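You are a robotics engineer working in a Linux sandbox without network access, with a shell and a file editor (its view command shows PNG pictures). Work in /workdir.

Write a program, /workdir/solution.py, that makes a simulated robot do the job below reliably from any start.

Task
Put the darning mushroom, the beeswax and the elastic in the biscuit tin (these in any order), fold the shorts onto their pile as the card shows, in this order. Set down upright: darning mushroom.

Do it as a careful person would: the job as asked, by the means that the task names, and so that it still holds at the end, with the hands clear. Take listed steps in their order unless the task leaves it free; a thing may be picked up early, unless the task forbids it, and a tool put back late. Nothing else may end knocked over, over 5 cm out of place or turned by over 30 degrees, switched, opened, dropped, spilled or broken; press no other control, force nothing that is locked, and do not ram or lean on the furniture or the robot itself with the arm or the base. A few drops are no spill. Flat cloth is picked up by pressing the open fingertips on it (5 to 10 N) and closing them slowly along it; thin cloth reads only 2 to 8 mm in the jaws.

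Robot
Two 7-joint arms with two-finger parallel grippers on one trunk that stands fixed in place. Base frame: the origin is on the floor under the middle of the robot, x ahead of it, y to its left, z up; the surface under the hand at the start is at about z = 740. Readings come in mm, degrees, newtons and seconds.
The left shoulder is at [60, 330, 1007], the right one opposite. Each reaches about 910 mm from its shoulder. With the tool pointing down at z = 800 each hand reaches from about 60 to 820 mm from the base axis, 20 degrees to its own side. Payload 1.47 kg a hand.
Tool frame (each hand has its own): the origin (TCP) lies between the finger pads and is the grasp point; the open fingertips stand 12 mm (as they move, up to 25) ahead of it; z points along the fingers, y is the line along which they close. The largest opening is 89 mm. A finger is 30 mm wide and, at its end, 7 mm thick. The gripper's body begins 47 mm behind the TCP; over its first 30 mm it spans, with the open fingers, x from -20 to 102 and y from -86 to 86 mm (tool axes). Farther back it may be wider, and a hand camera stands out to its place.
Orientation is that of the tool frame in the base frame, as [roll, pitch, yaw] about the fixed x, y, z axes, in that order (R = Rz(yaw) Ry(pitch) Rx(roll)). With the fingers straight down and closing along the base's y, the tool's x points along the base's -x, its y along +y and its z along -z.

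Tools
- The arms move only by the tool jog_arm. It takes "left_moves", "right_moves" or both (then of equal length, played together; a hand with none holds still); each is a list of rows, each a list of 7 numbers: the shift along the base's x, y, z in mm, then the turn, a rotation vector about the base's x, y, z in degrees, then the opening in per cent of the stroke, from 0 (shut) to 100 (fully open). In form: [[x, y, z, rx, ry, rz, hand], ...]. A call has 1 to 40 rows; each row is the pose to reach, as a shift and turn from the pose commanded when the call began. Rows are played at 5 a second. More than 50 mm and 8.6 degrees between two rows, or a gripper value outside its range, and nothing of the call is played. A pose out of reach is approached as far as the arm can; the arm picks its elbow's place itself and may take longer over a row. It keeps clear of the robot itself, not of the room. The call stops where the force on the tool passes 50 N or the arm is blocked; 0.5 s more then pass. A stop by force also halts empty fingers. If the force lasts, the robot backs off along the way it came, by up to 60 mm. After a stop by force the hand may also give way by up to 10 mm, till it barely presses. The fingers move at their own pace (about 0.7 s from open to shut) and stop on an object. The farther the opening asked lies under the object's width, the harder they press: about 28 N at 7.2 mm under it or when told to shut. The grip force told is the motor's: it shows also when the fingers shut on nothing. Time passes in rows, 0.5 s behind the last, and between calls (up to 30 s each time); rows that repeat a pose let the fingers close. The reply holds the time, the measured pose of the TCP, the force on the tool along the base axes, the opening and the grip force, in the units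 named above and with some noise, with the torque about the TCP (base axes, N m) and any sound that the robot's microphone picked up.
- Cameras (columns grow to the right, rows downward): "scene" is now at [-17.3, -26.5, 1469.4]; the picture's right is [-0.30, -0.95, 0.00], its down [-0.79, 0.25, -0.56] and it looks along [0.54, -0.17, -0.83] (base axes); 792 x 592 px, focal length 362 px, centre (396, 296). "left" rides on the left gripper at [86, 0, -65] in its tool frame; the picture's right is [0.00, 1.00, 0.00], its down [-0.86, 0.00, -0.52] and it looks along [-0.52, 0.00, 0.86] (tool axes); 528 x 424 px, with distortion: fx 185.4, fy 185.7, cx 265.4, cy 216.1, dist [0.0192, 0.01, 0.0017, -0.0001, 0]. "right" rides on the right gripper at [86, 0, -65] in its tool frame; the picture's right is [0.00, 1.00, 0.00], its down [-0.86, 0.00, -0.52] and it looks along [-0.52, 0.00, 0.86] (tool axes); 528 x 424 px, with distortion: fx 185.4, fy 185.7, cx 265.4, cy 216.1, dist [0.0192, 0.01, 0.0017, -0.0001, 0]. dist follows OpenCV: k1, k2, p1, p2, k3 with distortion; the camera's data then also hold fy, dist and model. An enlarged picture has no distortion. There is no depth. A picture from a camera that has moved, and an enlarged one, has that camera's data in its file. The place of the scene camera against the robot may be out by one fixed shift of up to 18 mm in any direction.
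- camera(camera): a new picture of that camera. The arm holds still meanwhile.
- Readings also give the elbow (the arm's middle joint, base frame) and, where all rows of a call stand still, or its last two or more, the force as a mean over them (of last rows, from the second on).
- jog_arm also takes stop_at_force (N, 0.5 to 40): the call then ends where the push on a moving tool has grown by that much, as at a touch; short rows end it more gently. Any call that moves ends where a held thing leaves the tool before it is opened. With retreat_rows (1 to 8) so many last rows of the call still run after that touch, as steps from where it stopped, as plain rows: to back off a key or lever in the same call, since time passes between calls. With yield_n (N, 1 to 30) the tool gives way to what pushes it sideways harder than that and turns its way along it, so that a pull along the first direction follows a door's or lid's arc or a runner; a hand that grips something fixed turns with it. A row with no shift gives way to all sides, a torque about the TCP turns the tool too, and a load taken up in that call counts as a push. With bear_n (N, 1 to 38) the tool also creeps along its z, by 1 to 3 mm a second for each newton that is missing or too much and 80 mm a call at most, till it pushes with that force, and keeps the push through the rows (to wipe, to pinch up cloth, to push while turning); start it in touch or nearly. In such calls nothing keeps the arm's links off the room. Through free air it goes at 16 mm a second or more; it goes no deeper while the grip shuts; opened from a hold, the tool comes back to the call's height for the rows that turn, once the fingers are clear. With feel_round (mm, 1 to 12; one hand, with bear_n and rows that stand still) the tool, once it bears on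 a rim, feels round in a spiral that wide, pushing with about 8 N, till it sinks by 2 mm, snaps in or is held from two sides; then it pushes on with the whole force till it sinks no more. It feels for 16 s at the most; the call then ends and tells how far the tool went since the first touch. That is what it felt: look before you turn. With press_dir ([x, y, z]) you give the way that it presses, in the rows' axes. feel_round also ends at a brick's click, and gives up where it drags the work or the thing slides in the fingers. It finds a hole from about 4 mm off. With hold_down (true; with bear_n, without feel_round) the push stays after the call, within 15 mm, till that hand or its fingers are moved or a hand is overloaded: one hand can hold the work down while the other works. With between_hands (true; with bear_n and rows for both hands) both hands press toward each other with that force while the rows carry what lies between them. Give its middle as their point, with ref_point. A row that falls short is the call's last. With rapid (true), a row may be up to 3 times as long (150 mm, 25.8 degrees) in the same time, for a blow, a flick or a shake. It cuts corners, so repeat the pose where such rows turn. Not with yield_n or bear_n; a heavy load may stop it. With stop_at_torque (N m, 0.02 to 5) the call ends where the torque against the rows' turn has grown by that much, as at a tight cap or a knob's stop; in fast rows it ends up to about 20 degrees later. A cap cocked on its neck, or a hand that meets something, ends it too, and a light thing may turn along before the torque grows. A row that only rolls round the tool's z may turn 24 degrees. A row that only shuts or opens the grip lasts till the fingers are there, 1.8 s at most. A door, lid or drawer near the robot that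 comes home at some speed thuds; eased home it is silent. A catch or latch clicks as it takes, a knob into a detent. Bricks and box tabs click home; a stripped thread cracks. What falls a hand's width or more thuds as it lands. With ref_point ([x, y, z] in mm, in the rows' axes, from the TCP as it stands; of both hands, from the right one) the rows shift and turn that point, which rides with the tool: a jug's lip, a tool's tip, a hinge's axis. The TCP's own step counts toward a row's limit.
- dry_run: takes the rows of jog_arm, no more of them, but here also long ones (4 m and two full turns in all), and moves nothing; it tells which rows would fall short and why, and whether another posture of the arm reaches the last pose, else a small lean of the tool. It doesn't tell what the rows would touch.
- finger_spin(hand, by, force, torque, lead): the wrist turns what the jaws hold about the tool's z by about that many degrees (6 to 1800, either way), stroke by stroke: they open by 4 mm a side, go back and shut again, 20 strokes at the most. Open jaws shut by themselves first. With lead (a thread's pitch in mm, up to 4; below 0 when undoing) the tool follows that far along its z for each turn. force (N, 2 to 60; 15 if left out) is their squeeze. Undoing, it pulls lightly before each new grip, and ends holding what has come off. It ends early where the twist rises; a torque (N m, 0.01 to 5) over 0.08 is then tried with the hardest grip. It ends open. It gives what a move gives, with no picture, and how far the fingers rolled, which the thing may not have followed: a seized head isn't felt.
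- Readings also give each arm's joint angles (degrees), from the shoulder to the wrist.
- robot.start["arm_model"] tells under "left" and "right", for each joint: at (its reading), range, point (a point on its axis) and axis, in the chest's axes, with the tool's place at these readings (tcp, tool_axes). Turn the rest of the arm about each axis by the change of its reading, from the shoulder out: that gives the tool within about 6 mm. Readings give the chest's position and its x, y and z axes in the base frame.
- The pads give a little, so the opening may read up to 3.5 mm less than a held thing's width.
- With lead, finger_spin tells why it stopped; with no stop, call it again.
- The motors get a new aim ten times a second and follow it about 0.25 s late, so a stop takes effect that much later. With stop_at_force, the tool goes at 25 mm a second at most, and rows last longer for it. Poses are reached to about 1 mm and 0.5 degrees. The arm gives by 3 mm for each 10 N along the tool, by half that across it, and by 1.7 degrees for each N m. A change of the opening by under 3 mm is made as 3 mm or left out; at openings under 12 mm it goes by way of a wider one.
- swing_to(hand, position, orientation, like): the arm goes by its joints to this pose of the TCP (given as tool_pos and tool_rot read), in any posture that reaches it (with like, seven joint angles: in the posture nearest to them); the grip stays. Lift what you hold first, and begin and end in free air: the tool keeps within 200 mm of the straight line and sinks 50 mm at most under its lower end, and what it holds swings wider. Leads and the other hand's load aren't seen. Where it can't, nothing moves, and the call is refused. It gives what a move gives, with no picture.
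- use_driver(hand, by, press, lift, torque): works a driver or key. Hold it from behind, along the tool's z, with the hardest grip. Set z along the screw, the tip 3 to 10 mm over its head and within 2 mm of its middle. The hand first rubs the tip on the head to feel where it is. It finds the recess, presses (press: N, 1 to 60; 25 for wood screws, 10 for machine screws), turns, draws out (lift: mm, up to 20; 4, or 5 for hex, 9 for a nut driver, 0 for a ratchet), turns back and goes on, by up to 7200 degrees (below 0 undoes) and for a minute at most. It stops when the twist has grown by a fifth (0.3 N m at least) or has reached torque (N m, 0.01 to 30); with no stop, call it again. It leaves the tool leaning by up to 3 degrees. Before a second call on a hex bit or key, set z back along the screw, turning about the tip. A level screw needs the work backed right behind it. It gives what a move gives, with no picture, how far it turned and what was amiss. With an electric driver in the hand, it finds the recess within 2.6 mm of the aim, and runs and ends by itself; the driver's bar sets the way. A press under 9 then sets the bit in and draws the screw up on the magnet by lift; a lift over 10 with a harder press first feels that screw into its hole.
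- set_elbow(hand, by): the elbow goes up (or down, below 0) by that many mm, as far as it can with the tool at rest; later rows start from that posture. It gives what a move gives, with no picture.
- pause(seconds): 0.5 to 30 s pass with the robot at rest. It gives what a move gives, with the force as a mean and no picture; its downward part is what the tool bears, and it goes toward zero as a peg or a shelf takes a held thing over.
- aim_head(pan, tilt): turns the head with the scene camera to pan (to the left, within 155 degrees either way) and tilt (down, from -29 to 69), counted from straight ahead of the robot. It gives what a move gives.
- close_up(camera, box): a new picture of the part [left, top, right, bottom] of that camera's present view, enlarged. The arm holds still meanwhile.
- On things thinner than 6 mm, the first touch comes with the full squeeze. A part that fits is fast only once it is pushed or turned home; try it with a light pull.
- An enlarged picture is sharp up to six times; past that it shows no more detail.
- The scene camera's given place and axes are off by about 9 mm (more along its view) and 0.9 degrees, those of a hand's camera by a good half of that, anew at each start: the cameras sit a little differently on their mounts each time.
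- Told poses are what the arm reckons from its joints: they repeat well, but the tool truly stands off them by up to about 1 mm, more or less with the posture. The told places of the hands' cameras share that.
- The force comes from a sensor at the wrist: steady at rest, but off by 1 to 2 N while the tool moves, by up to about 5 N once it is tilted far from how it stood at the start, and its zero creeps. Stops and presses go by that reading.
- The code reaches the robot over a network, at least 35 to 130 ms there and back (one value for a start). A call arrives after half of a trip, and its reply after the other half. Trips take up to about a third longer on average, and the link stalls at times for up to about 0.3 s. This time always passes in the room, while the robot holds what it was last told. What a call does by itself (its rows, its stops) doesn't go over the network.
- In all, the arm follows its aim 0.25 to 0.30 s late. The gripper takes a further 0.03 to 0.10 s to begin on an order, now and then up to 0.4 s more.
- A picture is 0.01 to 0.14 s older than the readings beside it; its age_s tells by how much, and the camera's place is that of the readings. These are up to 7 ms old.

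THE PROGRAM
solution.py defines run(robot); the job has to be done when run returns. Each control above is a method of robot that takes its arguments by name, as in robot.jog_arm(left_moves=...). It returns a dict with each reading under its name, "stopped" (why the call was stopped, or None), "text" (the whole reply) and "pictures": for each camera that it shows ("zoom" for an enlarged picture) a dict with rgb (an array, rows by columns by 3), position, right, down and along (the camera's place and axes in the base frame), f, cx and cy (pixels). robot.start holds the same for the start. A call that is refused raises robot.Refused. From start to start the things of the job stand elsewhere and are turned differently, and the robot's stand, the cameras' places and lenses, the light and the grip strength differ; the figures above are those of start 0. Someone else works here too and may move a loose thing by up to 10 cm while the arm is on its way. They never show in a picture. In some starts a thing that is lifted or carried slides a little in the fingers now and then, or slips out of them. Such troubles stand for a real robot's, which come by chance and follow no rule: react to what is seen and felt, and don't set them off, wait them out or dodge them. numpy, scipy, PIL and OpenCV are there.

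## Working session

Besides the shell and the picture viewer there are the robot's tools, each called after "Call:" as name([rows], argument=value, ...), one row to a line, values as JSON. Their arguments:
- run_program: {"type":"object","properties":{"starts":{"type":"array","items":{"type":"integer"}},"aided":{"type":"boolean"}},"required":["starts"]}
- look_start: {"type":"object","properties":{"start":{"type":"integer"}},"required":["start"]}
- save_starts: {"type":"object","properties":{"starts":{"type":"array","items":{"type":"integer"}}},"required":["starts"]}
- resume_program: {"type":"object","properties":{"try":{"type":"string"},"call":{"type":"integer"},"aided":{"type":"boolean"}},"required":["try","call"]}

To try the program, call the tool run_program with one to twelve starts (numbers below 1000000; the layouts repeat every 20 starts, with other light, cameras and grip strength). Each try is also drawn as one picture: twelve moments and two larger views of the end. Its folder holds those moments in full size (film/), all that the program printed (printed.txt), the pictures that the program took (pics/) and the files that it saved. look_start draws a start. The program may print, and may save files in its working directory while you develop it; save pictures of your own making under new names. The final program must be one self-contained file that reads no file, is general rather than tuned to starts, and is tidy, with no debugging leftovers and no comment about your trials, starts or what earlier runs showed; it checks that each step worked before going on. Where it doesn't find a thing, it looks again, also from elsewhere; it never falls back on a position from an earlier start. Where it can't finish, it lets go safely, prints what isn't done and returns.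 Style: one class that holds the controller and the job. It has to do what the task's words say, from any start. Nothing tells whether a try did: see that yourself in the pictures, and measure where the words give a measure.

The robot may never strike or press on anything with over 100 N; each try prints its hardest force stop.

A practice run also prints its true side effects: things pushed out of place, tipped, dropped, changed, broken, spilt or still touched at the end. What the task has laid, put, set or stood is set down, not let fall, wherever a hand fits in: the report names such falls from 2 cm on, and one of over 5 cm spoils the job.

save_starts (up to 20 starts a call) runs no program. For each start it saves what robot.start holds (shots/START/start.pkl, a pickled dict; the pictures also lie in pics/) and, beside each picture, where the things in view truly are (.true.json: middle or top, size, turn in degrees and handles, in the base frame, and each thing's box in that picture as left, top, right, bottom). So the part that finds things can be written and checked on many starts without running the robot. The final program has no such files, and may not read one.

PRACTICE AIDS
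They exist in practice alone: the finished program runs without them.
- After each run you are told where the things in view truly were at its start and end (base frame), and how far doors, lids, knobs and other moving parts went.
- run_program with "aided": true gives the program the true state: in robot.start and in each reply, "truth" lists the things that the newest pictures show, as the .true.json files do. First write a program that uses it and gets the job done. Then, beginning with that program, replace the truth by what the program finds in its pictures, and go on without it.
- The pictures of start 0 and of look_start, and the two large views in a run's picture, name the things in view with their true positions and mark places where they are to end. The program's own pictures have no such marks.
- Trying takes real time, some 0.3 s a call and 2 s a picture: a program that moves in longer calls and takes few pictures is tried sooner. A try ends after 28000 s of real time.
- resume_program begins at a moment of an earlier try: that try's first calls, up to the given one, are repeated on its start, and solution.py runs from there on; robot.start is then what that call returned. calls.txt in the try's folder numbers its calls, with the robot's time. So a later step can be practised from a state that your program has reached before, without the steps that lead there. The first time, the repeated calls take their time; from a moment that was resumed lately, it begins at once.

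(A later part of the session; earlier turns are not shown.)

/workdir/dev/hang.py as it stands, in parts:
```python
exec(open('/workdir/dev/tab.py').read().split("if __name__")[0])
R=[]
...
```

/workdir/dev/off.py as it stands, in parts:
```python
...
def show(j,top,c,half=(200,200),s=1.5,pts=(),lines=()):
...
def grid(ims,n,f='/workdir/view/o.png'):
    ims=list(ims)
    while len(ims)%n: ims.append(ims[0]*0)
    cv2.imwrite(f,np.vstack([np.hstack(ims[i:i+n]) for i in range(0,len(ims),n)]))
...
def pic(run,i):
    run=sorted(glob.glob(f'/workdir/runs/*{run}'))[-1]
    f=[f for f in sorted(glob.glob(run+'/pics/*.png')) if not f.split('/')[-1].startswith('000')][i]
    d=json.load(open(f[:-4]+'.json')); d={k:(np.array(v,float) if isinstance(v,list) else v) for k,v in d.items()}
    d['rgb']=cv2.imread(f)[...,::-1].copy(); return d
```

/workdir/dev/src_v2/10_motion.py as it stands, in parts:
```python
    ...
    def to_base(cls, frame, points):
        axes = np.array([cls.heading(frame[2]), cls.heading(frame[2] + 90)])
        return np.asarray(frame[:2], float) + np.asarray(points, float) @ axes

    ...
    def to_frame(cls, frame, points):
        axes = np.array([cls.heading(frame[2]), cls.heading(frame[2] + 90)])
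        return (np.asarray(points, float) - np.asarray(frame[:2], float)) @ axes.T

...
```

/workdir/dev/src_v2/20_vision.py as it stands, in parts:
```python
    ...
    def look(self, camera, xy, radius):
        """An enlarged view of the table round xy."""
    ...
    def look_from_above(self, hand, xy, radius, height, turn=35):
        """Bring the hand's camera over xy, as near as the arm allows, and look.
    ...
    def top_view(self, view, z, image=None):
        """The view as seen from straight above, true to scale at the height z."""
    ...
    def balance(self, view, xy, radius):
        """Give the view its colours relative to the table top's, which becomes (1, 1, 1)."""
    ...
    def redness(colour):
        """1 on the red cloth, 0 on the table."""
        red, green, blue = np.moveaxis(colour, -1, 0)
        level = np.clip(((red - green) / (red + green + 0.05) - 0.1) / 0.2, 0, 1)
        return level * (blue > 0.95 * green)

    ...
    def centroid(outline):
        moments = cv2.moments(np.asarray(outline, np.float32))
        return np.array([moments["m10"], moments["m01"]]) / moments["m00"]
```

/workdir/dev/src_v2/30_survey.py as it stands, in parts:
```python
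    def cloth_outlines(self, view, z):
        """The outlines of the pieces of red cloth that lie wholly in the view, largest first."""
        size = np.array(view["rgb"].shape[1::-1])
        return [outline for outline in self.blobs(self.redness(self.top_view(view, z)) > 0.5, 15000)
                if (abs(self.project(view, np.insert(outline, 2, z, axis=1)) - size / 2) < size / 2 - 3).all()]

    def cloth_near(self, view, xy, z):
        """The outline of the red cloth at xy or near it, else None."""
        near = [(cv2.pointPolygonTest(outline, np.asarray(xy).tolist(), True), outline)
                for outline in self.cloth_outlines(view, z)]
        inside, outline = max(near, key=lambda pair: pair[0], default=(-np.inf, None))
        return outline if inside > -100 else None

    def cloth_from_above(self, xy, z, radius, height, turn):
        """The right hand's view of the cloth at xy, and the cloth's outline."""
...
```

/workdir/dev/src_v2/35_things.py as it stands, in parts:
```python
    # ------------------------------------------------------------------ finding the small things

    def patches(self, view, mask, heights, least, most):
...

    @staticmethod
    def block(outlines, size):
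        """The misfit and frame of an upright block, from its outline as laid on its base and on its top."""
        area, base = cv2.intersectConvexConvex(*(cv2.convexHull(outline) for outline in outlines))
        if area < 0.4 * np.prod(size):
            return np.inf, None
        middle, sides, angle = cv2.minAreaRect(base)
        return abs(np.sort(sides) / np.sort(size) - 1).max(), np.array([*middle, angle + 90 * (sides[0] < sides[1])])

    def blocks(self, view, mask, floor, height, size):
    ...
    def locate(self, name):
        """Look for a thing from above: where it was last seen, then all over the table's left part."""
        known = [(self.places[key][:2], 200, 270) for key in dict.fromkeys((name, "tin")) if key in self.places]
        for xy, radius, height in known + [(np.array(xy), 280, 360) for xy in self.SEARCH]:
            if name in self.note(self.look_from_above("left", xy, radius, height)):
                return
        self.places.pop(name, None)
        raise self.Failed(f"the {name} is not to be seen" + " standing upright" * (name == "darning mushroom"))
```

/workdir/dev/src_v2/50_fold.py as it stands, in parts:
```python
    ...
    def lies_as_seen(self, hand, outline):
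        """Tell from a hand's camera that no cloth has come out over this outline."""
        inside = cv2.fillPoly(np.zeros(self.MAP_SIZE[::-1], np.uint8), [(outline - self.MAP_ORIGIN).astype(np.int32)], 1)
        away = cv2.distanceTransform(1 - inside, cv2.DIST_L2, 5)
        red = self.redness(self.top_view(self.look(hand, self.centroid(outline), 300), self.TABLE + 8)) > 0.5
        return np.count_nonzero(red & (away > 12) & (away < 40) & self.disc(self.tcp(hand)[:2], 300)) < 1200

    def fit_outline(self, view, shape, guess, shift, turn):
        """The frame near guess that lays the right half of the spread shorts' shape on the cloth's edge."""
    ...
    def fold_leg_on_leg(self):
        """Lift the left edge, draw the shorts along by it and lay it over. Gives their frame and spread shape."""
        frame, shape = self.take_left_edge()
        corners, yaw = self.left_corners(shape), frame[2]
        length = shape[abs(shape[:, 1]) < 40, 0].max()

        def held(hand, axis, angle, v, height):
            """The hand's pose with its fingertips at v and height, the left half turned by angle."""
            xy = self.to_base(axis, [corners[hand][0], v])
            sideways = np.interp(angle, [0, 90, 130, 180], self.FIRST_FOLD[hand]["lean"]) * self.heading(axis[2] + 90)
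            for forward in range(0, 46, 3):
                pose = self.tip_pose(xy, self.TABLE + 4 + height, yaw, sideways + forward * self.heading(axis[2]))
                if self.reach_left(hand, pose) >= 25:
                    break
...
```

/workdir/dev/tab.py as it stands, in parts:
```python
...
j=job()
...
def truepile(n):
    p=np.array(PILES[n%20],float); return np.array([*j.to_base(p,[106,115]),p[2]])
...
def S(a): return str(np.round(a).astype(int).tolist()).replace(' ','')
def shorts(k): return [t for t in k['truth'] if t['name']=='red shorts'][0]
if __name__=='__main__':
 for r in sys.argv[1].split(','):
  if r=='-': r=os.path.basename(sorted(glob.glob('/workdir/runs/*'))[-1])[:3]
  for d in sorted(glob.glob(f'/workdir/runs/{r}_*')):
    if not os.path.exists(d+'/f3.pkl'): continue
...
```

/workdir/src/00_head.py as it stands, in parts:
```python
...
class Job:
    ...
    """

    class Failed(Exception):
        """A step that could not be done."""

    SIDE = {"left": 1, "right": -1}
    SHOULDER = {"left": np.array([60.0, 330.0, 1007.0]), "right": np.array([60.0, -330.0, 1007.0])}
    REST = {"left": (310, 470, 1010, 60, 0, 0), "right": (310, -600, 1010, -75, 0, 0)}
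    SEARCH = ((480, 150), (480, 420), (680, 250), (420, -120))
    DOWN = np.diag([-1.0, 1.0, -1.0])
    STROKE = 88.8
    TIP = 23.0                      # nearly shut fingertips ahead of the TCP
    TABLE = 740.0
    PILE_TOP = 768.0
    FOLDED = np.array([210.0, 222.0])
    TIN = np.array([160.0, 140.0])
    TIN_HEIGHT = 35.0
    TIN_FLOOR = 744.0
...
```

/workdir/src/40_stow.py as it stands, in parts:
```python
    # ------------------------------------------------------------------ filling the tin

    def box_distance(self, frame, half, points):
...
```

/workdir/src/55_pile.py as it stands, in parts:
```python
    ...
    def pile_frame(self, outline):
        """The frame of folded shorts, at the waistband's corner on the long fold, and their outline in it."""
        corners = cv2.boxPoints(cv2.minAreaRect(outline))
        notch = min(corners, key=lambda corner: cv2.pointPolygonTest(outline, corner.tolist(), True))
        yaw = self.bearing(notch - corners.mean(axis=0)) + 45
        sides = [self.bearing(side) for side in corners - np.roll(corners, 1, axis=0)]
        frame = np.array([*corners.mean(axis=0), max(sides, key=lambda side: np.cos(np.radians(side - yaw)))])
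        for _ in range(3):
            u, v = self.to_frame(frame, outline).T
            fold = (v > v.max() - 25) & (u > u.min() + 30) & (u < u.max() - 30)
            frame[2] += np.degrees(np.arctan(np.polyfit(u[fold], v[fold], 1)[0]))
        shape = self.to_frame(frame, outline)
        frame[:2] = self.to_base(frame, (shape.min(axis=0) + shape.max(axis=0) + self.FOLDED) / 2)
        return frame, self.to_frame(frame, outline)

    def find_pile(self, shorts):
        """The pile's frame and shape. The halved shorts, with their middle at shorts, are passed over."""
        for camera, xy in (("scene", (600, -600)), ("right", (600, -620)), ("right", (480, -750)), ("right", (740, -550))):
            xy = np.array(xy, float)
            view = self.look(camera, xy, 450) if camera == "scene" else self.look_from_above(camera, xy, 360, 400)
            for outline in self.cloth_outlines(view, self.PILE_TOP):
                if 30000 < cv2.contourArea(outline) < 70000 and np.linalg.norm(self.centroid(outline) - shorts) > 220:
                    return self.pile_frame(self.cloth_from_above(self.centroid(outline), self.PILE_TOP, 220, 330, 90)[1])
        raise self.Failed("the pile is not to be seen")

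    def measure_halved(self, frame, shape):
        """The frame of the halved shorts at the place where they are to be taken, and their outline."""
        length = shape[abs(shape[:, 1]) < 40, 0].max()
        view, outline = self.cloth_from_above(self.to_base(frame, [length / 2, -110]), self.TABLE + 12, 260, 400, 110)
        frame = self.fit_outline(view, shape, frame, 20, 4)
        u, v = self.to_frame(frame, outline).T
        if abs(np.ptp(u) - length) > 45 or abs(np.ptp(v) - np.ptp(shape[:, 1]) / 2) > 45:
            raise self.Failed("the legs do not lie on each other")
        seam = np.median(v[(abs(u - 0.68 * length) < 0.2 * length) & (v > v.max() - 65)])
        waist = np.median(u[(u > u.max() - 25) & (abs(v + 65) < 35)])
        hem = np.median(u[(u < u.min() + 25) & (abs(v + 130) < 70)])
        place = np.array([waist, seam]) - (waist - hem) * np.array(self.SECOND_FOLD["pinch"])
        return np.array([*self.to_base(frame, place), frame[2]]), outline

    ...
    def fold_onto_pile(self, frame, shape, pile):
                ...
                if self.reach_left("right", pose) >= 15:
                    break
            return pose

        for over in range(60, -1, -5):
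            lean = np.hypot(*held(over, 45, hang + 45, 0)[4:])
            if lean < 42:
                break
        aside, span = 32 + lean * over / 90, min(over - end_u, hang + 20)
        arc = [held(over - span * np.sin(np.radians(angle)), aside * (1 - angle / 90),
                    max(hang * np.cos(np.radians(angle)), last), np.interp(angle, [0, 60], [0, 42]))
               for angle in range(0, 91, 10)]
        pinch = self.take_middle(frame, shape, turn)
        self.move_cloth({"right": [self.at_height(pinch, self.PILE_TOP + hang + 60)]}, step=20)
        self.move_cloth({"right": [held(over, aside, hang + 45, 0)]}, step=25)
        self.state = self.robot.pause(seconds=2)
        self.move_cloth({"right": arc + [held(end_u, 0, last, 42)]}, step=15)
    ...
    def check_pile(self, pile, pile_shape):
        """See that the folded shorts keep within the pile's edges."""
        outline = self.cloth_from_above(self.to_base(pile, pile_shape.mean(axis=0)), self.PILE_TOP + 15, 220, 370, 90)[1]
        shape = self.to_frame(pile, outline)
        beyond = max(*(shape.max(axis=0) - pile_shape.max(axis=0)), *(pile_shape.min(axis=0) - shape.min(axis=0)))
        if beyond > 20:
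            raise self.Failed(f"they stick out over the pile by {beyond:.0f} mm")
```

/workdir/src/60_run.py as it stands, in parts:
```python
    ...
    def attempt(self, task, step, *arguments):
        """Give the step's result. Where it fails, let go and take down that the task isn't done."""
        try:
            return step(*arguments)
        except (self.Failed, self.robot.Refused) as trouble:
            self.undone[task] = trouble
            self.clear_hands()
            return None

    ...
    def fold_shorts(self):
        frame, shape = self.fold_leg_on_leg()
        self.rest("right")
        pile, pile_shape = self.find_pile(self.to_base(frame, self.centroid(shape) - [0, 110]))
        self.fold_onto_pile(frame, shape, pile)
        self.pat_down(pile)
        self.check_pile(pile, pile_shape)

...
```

```bash
cd /workdir && python3 - <<'E'
def sub(p,*pairs):
    s=open(p).read()
    for a,b in pairs:
        assert a in s,(p,a); s=s.replace(a,b)
    open(p,'w').write(s)
sub('src/55_pile.py',
("aside, span = 32 + lean * over / 90, min","aside, span = 20 + over * (0.2 + lean / 150), min"),
("""        length = shape[abs(shape[:, 1]) < 40, 0].max()
        view, outline = self.cloth_from_above(self.to_base(frame, [length / 2, -110]), self.TABLE + 12, 260, 400, 110)
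        frame = self.fit_outline(view, shape, frame, 20, 4)
""","""        length, middle = self.length(shape), self.halved_middle(frame, shape)
        view, outline = self.cloth_from_above(middle, self.TABLE + 12, 270, 400, 110)
        frame = self.fit_outline(view, shape, frame + [*(self.centroid(outline) - middle), 0], 25, 6)
"""),
("""            frame[2] += np.degrees(np.arctan(np.polyfit(u[fold], v[fold], 1)[0]))
""","""            frame[2] += np.degrees(np.arctan(np.polyfit(u[fold], v[fold], 1)[0]))
"""),
("""        for camera, xy in (("scene", (600, -600)), ("right", (600, -620)), ("right", (480, -750)), ("right", (740, -550))):
            xy = np.array(xy, float)
            view = self.look(camera, xy, 450) if camera == "scene" else self.look_from_above(camera, xy, 360, 400)
            for outline in self.cloth_outlines(view, self.PILE_TOP):
                if 30000 < cv2.contourArea(outline) < 70000 and np.linalg.norm(self.centroid(outline) - shorts) > 220:
                    return self.pile_frame(self.cloth_from_above(self.centroid(outline), self.PILE_TOP, 220, 330, 90)[1])
""","""        for index, xy in enumerate(np.array(self.SEARCH_RIGHT, float)):
            view = self.look_from_above("right", xy, 360, 400) if index else self.look("scene", xy, 450)
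            for outline in self.cloth_outlines(view, self.PILE_TOP):
                middle = self.centroid(outline)
                if 30000 < cv2.contourArea(outline) < 70000 and np.linalg.norm(middle - shorts) > 220:
                    return self.pile_frame(self.cloth_from_above(middle, self.PILE_TOP, 220, 330, 90)[1])
"""),
("""    def measure_halved(""","""    def halved_middle(self, frame, shape):
        return self.to_base(frame, self.centroid(shape[shape[:, 1] < 0]))

    def measure_halved("""),
("""        outline = self.cloth_from_above(self.to_base(pile, pile_shape.mean(axis=0)), self.PILE_TOP + 15, 220, 370, 90)[1]
        shape = self.to_frame(pile, outline)
""","""        middle = self.to_base(pile, -self.FOLDED / 2)
        shape = self.to_frame(pile, self.cloth_from_above(middle, self.PILE_TOP + 15, 220, 370, 90)[1])
"""),
("if beyond > 20:","if beyond > 15:"))
sub('src/50_fold.py',
("""    @staticmethod
    def left_corners(shape):
        \"\"\"For each hand, the place (u, v) on the shorts' left edge that it takes.\"\"\"
        places = {"left": 30, "right": shape[abs(shape[:, 1]) < 40, 0].max() - 22}
""","""    @staticmethod
    def length(shape):
        \"\"\"The shorts' length from the hems to the waistband's middle.\"\"\"
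        return shape[abs(shape[:, 1]) < 40, 0].max()

    def left_corners(self, shape):
        \"\"\"For each hand, the place (u, v) on the shorts' left edge that it takes.\"\"\"
        places = {"left": 30, "right": self.length(shape) - 22}
"""),
("""        corners, yaw = self.left_corners(shape), frame[2]
        length = shape[abs(shape[:, 1]) < 40, 0].max()
""","""        corners, length, yaw = self.left_corners(shape), self.length(shape), frame[2]
"""),
("""        inside = cv2.fillPoly(np.zeros(self.MAP_SIZE[::-1], np.uint8), [(outline - self.MAP_ORIGIN).astype(np.int32)], 1)
        away = cv2.distanceTransform(1 - inside, cv2.DIST_L2, 5)
""","""        outside = np.ones(self.MAP_SIZE[::-1], np.uint8)
        cv2.fillPoly(outside, [(outline - self.MAP_ORIGIN).astype(np.int32)], 0)
        away = cv2.distanceTransform(outside, cv2.DIST_L2, 5)
"""))
sub('src/60_run.py',
("self.find_pile(self.to_base(frame, self.centroid(shape) - [0, 110]))","self.find_pile(self.halved_middle(frame, shape))"),
("""        \"\"\"Give the step's result. Where it fails, let go and take down that the task isn't done.\"\"\"
        try:
            return step(*arguments)
        except (self.Failed, self.robot.Refused) as trouble:
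""","""        \"\"\"Give the step's result. Where it fails in any way, let go and take down that the task isn't done.\"\"\"
        try:
            return step(*arguments)
        except Exception as trouble:
"""))
sub('src/00_head.py',
("    SEARCH = ((480, 150), (480, 420), (680, 250), (420, -120))\n","    SEARCH_LEFT = ((480, 150), (480, 420), (680, 250), (420, -120))\n    SEARCH_RIGHT = ((600, -600), (600, -620), (480, -750), (740, -550))\n"))
sub('src/35_things.py',("self.SEARCH]","self.SEARCH_LEFT]"),("    # ------------------------------------------------------------------ finding the small","\n    # ------------------------------------------------------------------ finding the small"))
sub('src/40_stow.py',("    # ------------------------------------------------------------------ filling","\n    # ------------------------------------------------------------------ filling"))
E
cat src/[0-9]*.py > /tmp/s.py; awk 'length>120{print FILENAME": "FNR": "length": "$0}' src/*.py; python3 -m pyflakes /tmp/s.py 2>&1 | head; python3 -m pycodestyle --max-line-length=120 /tmp/s.py 2>&1 | head -20; python3 dev/t1.py 2>&1 | head -20
```

```text
src/40_stow.py: 80: 125:         u, v, turn = max(((u, v, turn) for u in range(-48, 49, 4) for v in range(-36, 37, 4) for turn in (0, 90)), key=merit)
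python3.13: No module named pyflakes
python3.13: No module named pycodestyle
350 [0,1,0] old [3,5] pinch [-204,-100] true [[-160,-129],[-160,-135],[202,-37],[195,-27],[200,105]]
360 [0,0,0] old [-1,1] pinch [-201,-99] true [[-159,-122],[-164,-130],[200,-38],[195,-35],[201,106]]
362 [-4,1,0] old [-4,2] pinch [-200,-98] true [[-155,-132],[-160,-133],[202,-35],[199,-30],[200,106]]
365 [-2,2,1] old [-4,2] pinch [-199,-98] true [[-156,-124],[-167,-122],[199,-41],[197,-34],[204,100]]
366 [-1,1,0] old [-2,1] pinch [-199,-98] true [[-159,-129],[-166,-126],[199,-39],[196,-34],[203,100]]
369 [-2,1,1] old [-3,1] pinch [-199,-98] true [[-156,-125],[-163,-132],[201,-38],[194,-22],[201,104]]
370 [0,0,0] old [4,5] pinch [-205,-101] true [[-157,-130],[-160,-135],[202,-36],[200,-32],[199,106]]
371 [-2,2,1] old [-2,3] pinch [-198,-97] true [[-157,-127],[-161,-136],[202,-42],[197,-32],[201,102]]
375 [0,0,0] old [-2,-1] pinch [-199,-97] true [[-158,-126],[-162,-127],[201,-35],[197,-34],[203,103]]
377 [0,2,1] old [-2,1] pinch [-198,-97] true [[-157,-128],[-166,-126],[198,-40],[200,-37],[199,104]]
379 [1,0,0] old [1,2] pinch [-201,-99] true [[-156,-131],[-162,-123],[202,-35],[200,-37],[205,99]]
382 [-4,3,1] old [-6,2] pinch [-199,-98] true [[-152,-131],[-162,-130],[202,-38],[197,-30],[203,104]]
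```

```bash
cd /workdir && python3 - <<'E'
p='src/40_stow.py'; s=open(p).read()
a="        u, v, turn = max(((u, v, turn) for u in range(-48, 49, 4) for v in range(-36, 37, 4) for turn in (0, 90)), key=merit)\n"
assert a in s
s=s.replace(a,"        options = ((u, v, turn) for u in range(-48, 49, 4) for v in range(-36, 37, 4) for turn in (0, 90))\n        u, v, turn = max(options, key=merit)\n"); open(p,'w').write(s)
E
cat src/[0-9]*.py > solution.py; python3 -m py_compile solution.py; wc -l solution.py; awk 'length>120' solution.py; python3 - <<'E'
import re
s=open('/workdir/solution.py').read()
for n in set(re.findall(r'def (\w+)\(',s))|set(re.findall(r'^    ([A-Z_]+) =',s,re.M)):
    if len(re.findall(r'\b'+n+r'\b',s))<2: print('unused',n)
print([m.start() for m in re.finditer(r'\n\n\n+    ',s)], re.findall(r'[^\n]\n    (?:def|# ---)[^\n]*',s)[:20])
E
ls runs | sed 's/.*start//' | sort -n | uniq | tail -5 | tr '\n' ' '
```

```text
1010 solution.py
unused __init__
[20977] ['d\n    def heading(angle):', 'd\n    def bearing(vector):', 'd\n    def to_base(cls, frame, points):', 'd\n    def to_frame(cls, frame, points):', 'd\n    def axes_of(cls, pose):', 'd\n    def tip_pose(cls, xy, z, yaw, lean=(0, 0)):', 'd\n    def at_height(pose, z):', 'd\n    def picture_axes(picture):', 'd\n    def redness(colour):', 'd\n    def centroid(outline):', 'd\n    def block(outlines, size):', 'd\n    def tin_colour(view):', 'd\n    def length(shape):']
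371 375 377 379 382 
```

```bash
cd /workdir && sed -i -e :a -e '/^\n*$/{$d;N;ba' -e '}' src/25_calib.py src/20_vision.py && head -3 src/25_calib.py src/30_survey.py | cut -c1-80 && cat src/[0-9]*.py > solution.py && python3 - <<'E'
import re
s=open('/workdir/solution.py').read()
print([s[m.start()-60:m.end()+40] for m in re.finditer(r'\n\n\n+    ',s)], [x for x in re.findall(r'[^\nd]\n    (?:def|# ---)[^\n]*',s)])
E
python3 -m py_compile solution.py
```

```text
==> src/25_calib.py <==
    def fit_cameras(self, views, marks):
        """Find each camera's mounting error from the cloth corners that the vie


==> src/30_survey.py <==

    def cloth_outlines(self, view, z):
        """The outlines of the pieces of red cloth that lie wholly in the view, 
[] [']\n    def fit_cameras(self, views, marks):']
```

```bash
cd /workdir && sed -i '1i\\' src/25_calib.py && cat src/[0-9]*.py > solution.py && python3 -m py_compile solution.py && grep -n -B2 "def fit_cameras" solution.py && rm -rf dev/src_v3 && cp -r src dev/src_v3 && md5sum solution.py
```

```text
331-        return np.array([moments["m10"], moments["m01"]]) / moments["m00"]
332-
333:    def fit_cameras(self, views, marks):
bc6f323d4cba2ac017555c30a6486a25  solution.py
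```

Call:
run_program(starts=[400,401,402,403,404,405,406,407,408,409,410,411], aided=false)

```text
start 400: the program ran to its end; ended at 264 s after 151 calls; force stops 0; side effects: none; picture: runs/073_start400/film.png
truly, at the start (base frame, mm): darning mushroom middle [369.0, 120.0, 768.0], turned 37.0 degrees; biscuit tin top [595.0, 55.0, 744.0], turned -90.0 degrees; beeswax middle [430.0, -31.0, 750.0], turned 159.0 degrees; elastic middle [362.0, 13.0, 753.0], turned 163.0 degrees; red shorts middle [559.0, -330.0, 743.0], its own corners (two of the hem, then the upper outer ends) [[378.0, -90.0, 748.0], [378.0, -570.0, 748.0], [742.0, -478.0, 748.0], [741.0, -186.0, 752.0]], the middle of its top edge [742.0, -330.0, 742.0], 100% lying open; biscuit tin middle [595.0, 55.0, 757.0], turned -90.0 degrees
truly, at the end (base frame, mm): darning mushroom middle [573.0, 77.0, 772.0], turned 1.0 degrees; biscuit tin top [595.0, 55.0, 744.0], turned -90.0 degrees; beeswax middle [563.0, 21.0, 754.0], turned -90.0 degrees; elastic middle [636.0, 42.0, 756.0], turned 140.0 degrees; red shorts middle [601.0, -716.0, 783.0], its own corners (two of the hem, then the upper outer ends) [[634.0, -790.0, 772.0], [646.0, -825.0, 772.0], [701.0, -781.0, 773.0], [698.0, -777.0, 796.0]], the middle of its top edge [731.0, -643.0, 784.0], 28% lying open; folded red shorts middle [607.0, -729.0, 763.0], turned -99.0 degrees; folded red shorts middle [593.0, -729.0, 747.0], turned -101.0 degrees
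Done: the things are in the tin and the shorts lie folded on their pile.

start 401: the program ran to its end; ended at 274 s after 151 calls; force stops 0; side effects: none; picture: runs/073_start401/film.png
truly, at the start (base frame, mm): darning mushroom middle [408.0, 166.0, 768.0], turned 1.0 degrees; biscuit tin top [529.0, 319.0, 744.0], turned 142.0 degrees; beeswax middle [580.0, 140.0, 750.0], turned 11.0 degrees; elastic middle [369.0, 298.0, 753.0], turned -14.0 degrees; red shorts middle [559.0, -130.0, 743.0], its own corners (two of the hem, then the upper outer ends) [[378.0, 110.0, 748.0], [378.0, -370.0, 748.0], [742.0, -278.0, 748.0], [741.0, 14.0, 752.0]], the middle of its top edge [742.0, -130.0, 742.0], 100% lying open; biscuit tin middle [529.0, 319.0, 757.0], turned 142.0 degrees
truly, at the end (base frame, mm): darning mushroom middle [566.0, 327.0, 772.0], turned 8.0 degrees; biscuit tin top [529.0, 319.0, 744.0], turned 142.0 degrees; beeswax middle [522.0, 367.0, 754.0], turned 142.0 degrees; elastic middle [499.0, 295.0, 756.0], turned -26.0 degrees; red shorts middle [590.0, -519.0, 781.0], its own corners (two of the hem, then the upper outer ends) [[639.0, -631.0, 772.0], [659.0, -638.0, 778.0], [708.0, -556.0, 774.0], [694.0, -549.0, 795.0]], the middle of its top edge [699.0, -412.0, 780.0], 32% lying open; biscuit tin middle [529.0, 319.0, 757.0], turned 142.0 degrees; folded red shorts middle [602.0, -535.0, 763.0], turned -85.0 degrees; folded red shorts middle [589.0, -548.0, 747.0], turned -88.0 degrees
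Done: the things are in the tin and the shorts lie folded on their pile.

start 402: the program ran to its end; ended at 295 s after 162 calls; force stops 0; side effects: none; picture: runs/073_start402/film.png
truly, at the start (base frame, mm): darning mushroom middle [488.0, 239.0, 768.0], turned 158.0 degrees; biscuit tin top [695.0, 105.0, 744.0], turned -90.0 degrees; beeswax middle [434.0, -74.0, 750.0], turned -160.0 degrees; elastic middle [474.0, 158.0, 753.0], turned 10.0 degrees; red shorts middle [659.0, -280.0, 743.0], its own corners (two of the hem, then the upper outer ends) [[478.0, -40.0, 748.0], [478.0, -520.0, 748.0], [842.0, -428.0, 748.0], [841.0, -136.0, 752.0]], the middle of its top edge [842.0, -280.0, 742.0], 100% lying open; biscuit tin middle [695.0, 105.0, 757.0], turned -90.0 degrees
truly, at the end (base frame, mm): darning mushroom middle [676.0, 126.0, 772.0], turned -80.0 degrees; biscuit tin top [695.0, 105.0, 744.0], turned -90.0 degrees; beeswax middle [663.0, 73.0, 754.0], turned -90.0 degrees; elastic middle [730.0, 97.0, 756.0], turned 153.0 degrees; red shorts middle [717.0, -693.0, 784.0], its own corners (two of the hem, then the upper outer ends) [[729.0, -732.0, 772.0], [756.0, -770.0, 772.0], [811.0, -770.0, 775.0], [806.0, -771.0, 796.0]], the middle of its top edge [859.0, -647.0, 787.0], 28% lying open
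Done: the things are in the tin and the shorts lie folded on their pile.

start 403: the program ran to its end; ended at 264 s after 151 calls; force stops 0; side effects: none; picture: runs/073_start403/film.png
truly, at the start (base frame, mm): darning mushroom middle [308.0, 150.0, 768.0], turned 117.0 degrees; biscuit tin top [476.0, 252.0, 744.0], turned -118.0 degrees; beeswax middle [521.0, 90.0, 750.0], turned -172.0 degrees; elastic middle [309.0, 258.0, 753.0], turned 146.0 degrees; red shorts middle [509.0, -180.0, 743.0], its own corners (two of the hem, then the upper outer ends) [[328.0, 60.0, 748.0], [328.0, -420.0, 748.0], [692.0, -328.0, 748.0], [691.0, -36.0, 752.0]], the middle of its top edge [692.0, -180.0, 742.0], 100% lying open; biscuit tin middle [476.0, 252.0, 757.0], turned -118.0 degrees; card middle [845.0, -212.0, 873.0], turned -88.0 degrees
truly, at the end (base frame, mm): darning mushroom middle [478.0, 278.0, 772.0], turned -125.0 degrees; biscuit tin top [476.0, 252.0, 744.0], turned -118.0 degrees; beeswax middle [434.0, 238.0, 754.0], turned -118.0 degrees; elastic middle [507.0, 222.0, 756.0], turned -116.0 degrees; red shorts middle [517.0, -580.0, 781.0], its own corners (two of the hem, then the upper outer ends) [[551.0, -695.0, 772.0], [562.0, -704.0, 782.0], [622.0, -641.0, 773.0], [620.0, -645.0, 782.0]], the middle of its top edge [649.0, -503.0, 783.0], 32% lying open; folded red shorts middle [521.0, -597.0, 763.0], turned -98.0 degrees; folded red shorts middle [507.0, -598.0, 747.0], turned -100.0 degrees; biscuit tin middle [476.0, 252.0, 757.0], turned -118.0 degrees
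Done: the things are in the tin and the shorts lie folded on their pile.

start 404: the program ran to its end; ended at 273 s after 151 calls; force stops 0; side effects: none; picture: runs/073_start404/film.png
truly, at the start (base frame, mm): darning mushroom middle [608.0, 285.0, 768.0], turned 149.0 degrees; biscuit tin top [695.0, 155.0, 744.0], turned -90.0 degrees; beeswax middle [559.0, 102.0, 750.0], turned -147.0 degrees; elastic middle [446.0, 79.0, 753.0], turned -108.0 degrees; red shorts middle [659.0, -230.0, 743.0], its own corners (two of the hem, then the upper outer ends) [[478.0, 10.0, 748.0], [478.0, -470.0, 748.0], [842.0, -378.0, 748.0], [841.0, -86.0, 752.0]], the middle of its top edge [842.0, -230.0, 742.0], 100% lying open; biscuit tin middle [695.0, 155.0, 757.0], turned -90.0 degrees
truly, at the end (base frame, mm): darning mushroom middle [669.0, 176.0, 772.0], turned -98.0 degrees; biscuit tin top [695.0, 155.0, 744.0], turned -90.0 degrees; beeswax middle [663.0, 120.0, 754.0], turned -90.0 degrees; elastic middle [736.0, 142.0, 756.0], turned 35.0 degrees; red shorts middle [567.0, -587.0, 781.0], its own corners (two of the hem, then the upper outer ends) [[609.0, -695.0, 772.0], [630.0, -708.0, 784.0], [684.0, -630.0, 774.0], [673.0, -620.0, 798.0]], the middle of its top edge [683.0, -489.0, 783.0], 31% lying open; folded red shorts middle [577.0, -605.0, 763.0], turned -89.0 degrees; folded red shorts middle [563.0, -618.0, 747.0], turned -91.0 degrees
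Done: the things are in the tin and the shorts lie folded on their pile.

start 405: the program ran to its end; ended at 280 s after 151 calls; force stops 0; side effects: none; picture: runs/073_start405/film.png
truly, at the start (base frame, mm): darning mushroom middle [507.0, 342.0, 768.0], turned -57.0 degrees; biscuit tin top [695.0, 205.0, 744.0], turned -90.0 degrees; beeswax middle [524.0, 81.0, 750.0], turned 165.0 degrees; elastic middle [502.0, 194.0, 753.0], turned 90.0 degrees; red shorts middle [659.0, -180.0, 743.0], its own corners (two of the hem, then the upper outer ends) [[478.0, 60.0, 747.0], [478.0, -420.0, 748.0], [842.0, -328.0, 748.0], [841.0, -36.0, 751.0]], the middle of its top edge [842.0, -180.0, 742.0], 100% lying open; biscuit tin middle [695.0, 205.0, 757.0], turned -90.0 degrees
truly, at the end (base frame, mm): darning mushroom middle [668.0, 225.0, 772.0], turned 51.0 degrees; biscuit tin top [695.0, 205.0, 744.0], turned -90.0 degrees; beeswax middle [671.0, 172.0, 754.0], turned 179.0 degrees; elastic middle [733.0, 191.0, 756.0], turned -143.0 degrees; red shorts middle [677.0, -562.0, 781.0], its own corners (two of the hem, then the upper outer ends) [[703.0, -628.0, 772.0], [724.0, -691.0, 769.0], [783.0, -623.0, 775.0], [773.0, -605.0, 801.0]], the middle of its top edge [806.0, -482.0, 780.0], 31% lying open; folded red shorts middle [684.0, -580.0, 763.0], turned -97.0 degrees
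Done: the things are in the tin and the shorts lie folded on their pile.

start 406: the program ran to its end; ended at 288 s after 162 calls; force stops 0; side effects: none; picture: runs/073_start406/film.png
truly, at the start (base frame, mm): darning mushroom middle [517.0, 390.0, 768.0], turned -48.0 degrees; biscuit tin top [645.0, 255.0, 744.0], turned -90.0 degrees; beeswax middle [467.0, 310.0, 750.0], turned 94.0 degrees; elastic middle [464.0, 183.0, 753.0], turned -50.0 degrees; red shorts middle [609.0, -130.0, 743.0], its own corners (two of the hem, then the upper outer ends) [[428.0, 110.0, 748.0], [428.0, -370.0, 748.0], [792.0, -278.0, 748.0], [791.0, 14.0, 752.0]], the middle of its top edge [792.0, -130.0, 742.0], 100% lying open; biscuit tin middle [645.0, 255.0, 757.0], turned -90.0 degrees
truly, at the end (base frame, mm): darning mushroom middle [617.0, 280.0, 772.0], turned 54.0 degrees; biscuit tin top [645.0, 255.0, 744.0], turned -90.0 degrees; beeswax middle [613.0, 224.0, 754.0], turned 90.0 degrees; elastic middle [684.0, 241.0, 756.0], turned 81.0 degrees; red shorts middle [658.0, -533.0, 782.0], its own corners (two of the hem, then the upper outer ends) [[655.0, -600.0, 772.0], [667.0, -667.0, 770.0], [741.0, -619.0, 774.0], [739.0, -606.0, 803.0]], the middle of its top edge [803.0, -489.0, 780.0], 30% lying open; folded red shorts middle [662.0, -549.0, 763.0], turned -114.0 degrees; folded red shorts middle [655.0, -536.0, 747.0], turned -117.0 degrees
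Done: the things are in the tin and the shorts lie folded on their pile.

start 407: the program ran to its end; ended at 289 s after 151 calls; force stops 0; side effects: none; picture: runs/073_start407/film.png
truly, at the start (base frame, mm): darning mushroom middle [559.0, 373.0, 768.0], turned -109.0 degrees; biscuit tin top [695.0, 205.0, 744.0], turned -90.0 degrees; beeswax middle [507.0, 201.0, 750.0], turned 89.0 degrees; elastic middle [544.0, 119.0, 753.0], turned -4.0 degrees; red shorts middle [659.0, -180.0, 743.0], its own corners (two of the hem, then the upper outer ends) [[478.0, 60.0, 748.0], [478.0, -420.0, 748.0], [842.0, -328.0, 748.0], [841.0, -36.0, 752.0]], the middle of its top edge [842.0, -180.0, 742.0], 100% lying open; biscuit tin middle [695.0, 205.0, 757.0], turned -90.0 degrees
truly, at the end (base frame, mm): darning mushroom middle [667.0, 230.0, 772.0], turned -4.0 degrees; biscuit tin top [695.0, 205.0, 744.0], turned -90.0 degrees; beeswax middle [662.0, 175.0, 754.0], turned 90.0 degrees; elastic middle [734.0, 192.0, 756.0], turned 130.0 degrees; red shorts middle [648.0, -566.0, 781.0], its own corners (two of the hem, then the upper outer ends) [[675.0, -630.0, 772.0], [711.0, -675.0, 776.0], [767.0, -599.0, 776.0], [752.0, -602.0, 799.0]], the middle of its top edge [760.0, -466.0, 785.0], 30% lying open; folded red shorts middle [655.0, -581.0, 763.0], turned -87.0 degrees; folded red shorts middle [641.0, -595.0, 747.0], turned -90.0 degrees
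Done: the things are in the tin and the shorts lie folded on their pile.

start 408: the program ran to its end; ended at 277 s after 153 calls; force stops 0; side effects: none; picture: runs/073_start408/film.png
truly, at the start (base frame, mm): darning mushroom middle [416.0, 80.0, 768.0], turned -116.0 degrees; biscuit tin top [595.0, 105.0, 744.0], turned -90.0 degrees; beeswax middle [556.0, 234.0, 750.0], turned 142.0 degrees; elastic middle [344.0, -22.0, 753.0], turned 81.0 degrees; red shorts middle [559.0, -280.0, 743.0], its own corners (two of the hem, then the upper outer ends) [[378.0, -40.0, 748.0], [378.0, -520.0, 748.0], [742.0, -428.0, 748.0], [741.0, -136.0, 752.0]], the middle of its top edge [742.0, -280.0, 742.0], 100% lying open; card middle [896.0, -232.0, 873.0], turned -95.0 degrees; folded yellow t-shirt middle [508.0, 945.0, 771.0], turned -89.0 degrees; folded yellow t-shirt middle [501.0, 937.0, 750.0], turned -91.0 degrees; folded red shorts middle [473.0, -659.0, 763.0], turned -85.0 degrees
truly, at the end (base frame, mm): darning mushroom middle [620.0, 77.0, 772.0], turned -150.0 degrees; biscuit tin top [595.0, 105.0, 744.0], turned -90.0 degrees; beeswax middle [628.0, 134.0, 754.0], turned 90.0 degrees; elastic middle [556.0, 116.0, 756.0], turned 72.0 degrees; red shorts middle [456.0, -641.0, 780.0], its own corners (two of the hem, then the upper outer ends) [[517.0, -754.0, 772.0], [530.0, -748.0, 778.0], [570.0, -675.0, 774.0], [570.0, -677.0, 783.0]], the middle of its top edge [564.0, -533.0, 782.0], 32% lying open; folded red shorts middle [473.0, -659.0, 763.0], turned -85.0 degrees; folded red shorts middle [460.0, -672.0, 747.0], turned -88.0 degrees
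Done: the things are in the tin and the shorts lie folded on their pile.

start 409: the program ran to its end; ended at 273 s after 151 calls; force stops 0; side effects: none; picture: runs/073_start409/film.png
truly, at the start (base frame, mm): darning mushroom middle [548.0, 212.0, 768.0], turned 148.0 degrees; biscuit tin top [695.0, 155.0, 744.0], turned -90.0 degrees; beeswax middle [496.0, 59.0, 750.0], turned -169.0 degrees; elastic middle [500.0, 123.0, 753.0], turned -38.0 degrees; red shorts middle [659.0, -230.0, 743.0], its own corners (two of the hem, then the upper outer ends) [[478.0, 10.0, 748.0], [478.0, -470.0, 748.0], [842.0, -378.0, 748.0], [841.0, -86.0, 752.0]], the middle of its top edge [842.0, -230.0, 742.0], 100% lying open; biscuit tin middle [695.0, 155.0, 757.0], turned -90.0 degrees
truly, at the end (base frame, mm): darning mushroom middle [714.0, 130.0, 772.0], turned -89.0 degrees; biscuit tin top [695.0, 155.0, 744.0], turned -90.0 degrees; beeswax middle [719.0, 188.0, 754.0], turned 179.0 degrees; elastic middle [653.0, 167.0, 756.0], turned 98.0 degrees; red shorts middle [670.0, -624.0, 782.0], its own corners (two of the hem, then the upper outer ends) [[711.0, -672.0, 772.0], [744.0, -737.0, 774.0], [782.0, -664.0, 776.0], [776.0, -657.0, 801.0]], the middle of its top edge [784.0, -525.0, 782.0], 31% lying open; folded red shorts middle [684.0, -640.0, 763.0], turned -86.0 degrees
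Done: the things are in the tin and the shorts lie folded on their pile.

start 410: the program ran to its end; ended at 277 s after 152 calls; force stops 0; side effects: none; picture: runs/073_start410/film.png
truly, at the start (base frame, mm): darning mushroom middle [455.0, 72.0, 768.0], turned 166.0 degrees; biscuit tin top [645.0, 55.0, 744.0], turned -90.0 degrees; beeswax middle [415.0, 178.0, 750.0], turned -81.0 degrees; elastic middle [482.0, -42.0, 753.0], turned -82.0 degrees; red shorts middle [609.0, -330.0, 743.0], its own corners (two of the hem, then the upper outer ends) [[428.0, -90.0, 748.0], [428.0, -570.0, 748.0], [792.0, -478.0, 748.0], [791.0, -186.0, 752.0]], the middle of its top edge [792.0, -330.0, 742.0], 100% lying open; biscuit tin middle [645.0, 55.0, 757.0], turned -90.0 degrees
truly, at the end (base frame, mm): darning mushroom middle [622.0, 78.0, 772.0], turned 129.0 degrees; biscuit tin top [645.0, 55.0, 744.0], turned -90.0 degrees; beeswax middle [614.0, 22.0, 754.0], turned -90.0 degrees; elastic middle [686.0, 44.0, 756.0], turned -120.0 degrees; red shorts middle [608.0, -705.0, 781.0], its own corners (two of the hem, then the upper outer ends) [[662.0, -811.0, 772.0], [677.0, -820.0, 782.0], [719.0, -750.0, 774.0], [717.0, -750.0, 791.0]], the middle of its top edge [725.0, -610.0, 782.0], 32% lying open; folded red shorts middle [624.0, -723.0, 763.0], turned -88.0 degrees; folded red shorts middle [610.0, -737.0, 747.0], turned -91.0 degrees
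Done: the things are in the tin and the shorts lie folded on their pile.

start 411: the program ran to its end; ended at 289 s after 152 calls; force stops 0; side effects: none; picture: runs/073_start411/film.png
truly, at the start (base frame, mm): darning mushroom middle [469.0, 200.0, 768.0], turned -100.0 degrees; biscuit tin top [645.0, 205.0, 744.0], turned -90.0 degrees; beeswax middle [440.0, 110.0, 750.0], turned -64.0 degrees; elastic middle [427.0, 289.0, 753.0], turned 96.0 degrees; red shorts middle [609.0, -180.0, 743.0], its own corners (two of the hem, then the upper outer ends) [[428.0, 60.0, 748.0], [428.0, -420.0, 748.0], [792.0, -328.0, 748.0], [791.0, -36.0, 752.0]], the middle of its top edge [792.0, -180.0, 742.0], 100% lying open; biscuit tin middle [645.0, 205.0, 757.0], turned -90.0 degrees
truly, at the end (base frame, mm): darning mushroom middle [618.0, 232.0, 772.0], turned 29.0 degrees; biscuit tin top [645.0, 205.0, 744.0], turned -90.0 degrees; beeswax middle [613.0, 174.0, 754.0], turned -90.0 degrees; elastic middle [679.0, 193.0, 756.0], turned -148.0 degrees; red shorts middle [639.0, -578.0, 782.0], its own corners (two of the hem, then the upper outer ends) [[677.0, -612.0, 772.0], [723.0, -685.0, 767.0], [760.0, -598.0, 774.0], [746.0, -588.0, 797.0]], the middle of its top edge [729.0, -455.0, 780.0], 30% lying open; folded red shorts middle [649.0, -589.0, 763.0], turned -79.0 degrees; folded red shorts middle [639.0, -598.0, 747.0], turned -82.0 degrees
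Done: the things are in the tin and the shorts lie folded on their pile.
```

```bash
cd /workdir; ls runs/073_start400; cat > dev/judge.py <<'E'
exec(open('/workdir/dev/tab.py').read().split("if __name__")[0])
ims=[]
for r in sys.argv[1].split(','):
  for d in sorted(glob.glob(f'/workdir/runs/{r}_*')):
    n=int(d.split('start')[1]); tp=truepile(n); c=j.to_base(tp,[-105,-111]); name=os.path.basename(d)
    def get(i,z):
        v=pic(name,i); v['camera']='right'; j.balance(v,c,200); return v,j.cloth_near(v,c,z)
    v,o=get(-1,783)
    for i in range(-2,-9,-1):
        v0,o0=get(i,768)
        if o0 is not None and 30000<cv2.contourArea(o0)<52000 and np.linalg.norm(j.centroid(o0)-c)<50: break
    f,ps=j.pile_frame(o0); sh=j.to_frame(f,o)
    print(n,'out near,right',S(ps.min(0)-sh.min(0)),'far,left',S(sh.max(0)-ps.max(0)),'size',S(np.ptp(sh,axis=0)),'pile',S(np.ptp(ps,axis=0)))
    top=j.top_view(v,783); red=j.redness(top)>.5; top=top*(0.8/np.median(top[red][:,0])); top=np.where(red[...,None],top[...,:1]**2*1.5*np.array([1,.62,.62],'f4'),top*.6)
    im=show(j,top,c,(160,160),182/160,[],[o0[::4]]); cv2.putText(im,name,(5,20),0,.6,(255,0,0),2); ims.append(im)
grid(ims,4)
E
python3 dev/judge.py 073
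python3 - <<'E'
exec(open('/workdir/dev/tab.py').read().split("if __name__")[0])
T={400:[[634,-790],[646,-825],[701,-781],[698,-777],[731,-643]],401:[[639,-631],[659,-638],[708,-556],[694,-549],[699,-412]],402:[[729,-732],[756,-770],[811,-770],[806,-771],[859,-647]],403:[[551,-695],[562,-704],[622,-641],[620,-645],[649,-503]],404:[[609,-695],[630,-708],[684,-630],[673,-620],[683,-489]],405:[[703,-628],[724,-691],[783,-623],[773,-605],[806,-482]],406:[[655,-600],[667,-667],[741,-619],[739,-606],[803,-489]],407:[[675,-630],[711,-675],[767,-599],[752,-602],[760,-466]],408:[[517,-754],[530,-748],[570,-675],[570,-677],[564,-533]],409:[[711,-672],[744,-737],[782,-664],[776,-657],[784,-525]],410:[[662,-811],[677,-820],[719,-750],[717,-750],[725,-610]],411:[[677,-612],[723,-685],[760,-598],[746,-588],[729,-455]]}
for n,p in T.items(): print(n,S(j.to_frame(truepile(n),p)))
E
```

```text
calls.txt
film
film.png
pics
printed.txt
solution.py
400 out near,right [3,-7] far,left [0,-3] size [225,222] pile [222,232]
401 out near,right [6,-1] far,left [0,4] size [220,227] pile [214,224]
402 out near,right [4,-7] far,left [7,1] size [233,221] pile [222,227]
403 out near,right [-1,-6] far,left [7,1] size [221,221] pile [216,226]
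404 out near,right [3,-6] far,left [0,3] size [226,231] pile [223,235]
405 out near,right [2,-7] far,left [1,2] size [220,221] pile [216,226]
406 out near,right [0,-7] far,left [-4,-3] size [214,219] pile [219,229]
407 out near,right [0,-7] far,left [5,-4] size [230,226] pile [225,237]
408 out near,right [7,-1] far,left [-4,1] size [217,225] pile [214,226]
409 out near,right [2,-5] far,left [1,1] size [215,218] pile [211,221]
410 out near,right [7,-6] far,left [-3,5] size [220,224] pile [216,226]
411 out near,right [0,-6] far,left [-4,-4] size [210,215] pile [214,225]
400 [[-70,-171],[-52,-204],[-5,-152],[-9,-148],[3,-11]]
401 [[-78,-214],[-58,-223],[-2,-145],[-16,-137],[1,-1]]
402 [[-100,-131],[-65,-161],[-11,-148],[-16,-150],[6,-17]]
403 [[-63,-208],[-51,-215],[0,-145],[-1,-149],[8,-4]]
404 [[-76,-206],[-55,-219],[1,-142],[-10,-132],[2,-1]]
405 [[-82,-160],[-54,-220],[-3,-146],[-16,-129],[2,-3]]
406 [[-92,-164],[-53,-221],[-5,-147],[-12,-136],[-2,-3]]
407 [[-89,-165],[-55,-212],[5,-139],[-10,-141],[5,-6]]
408 [[-70,-213],[-57,-209],[-11,-139],[-11,-141],[-4,3]]
409 [[-81,-149],[-53,-216],[-10,-146],[-15,-138],[2,-7]]
410 [[-71,-204],[-56,-214],[-12,-145],[-14,-145],[-1,-6]]
411 [[-84,-143],[-53,-223],[0,-145],[-12,-132],[-3,1]]
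```

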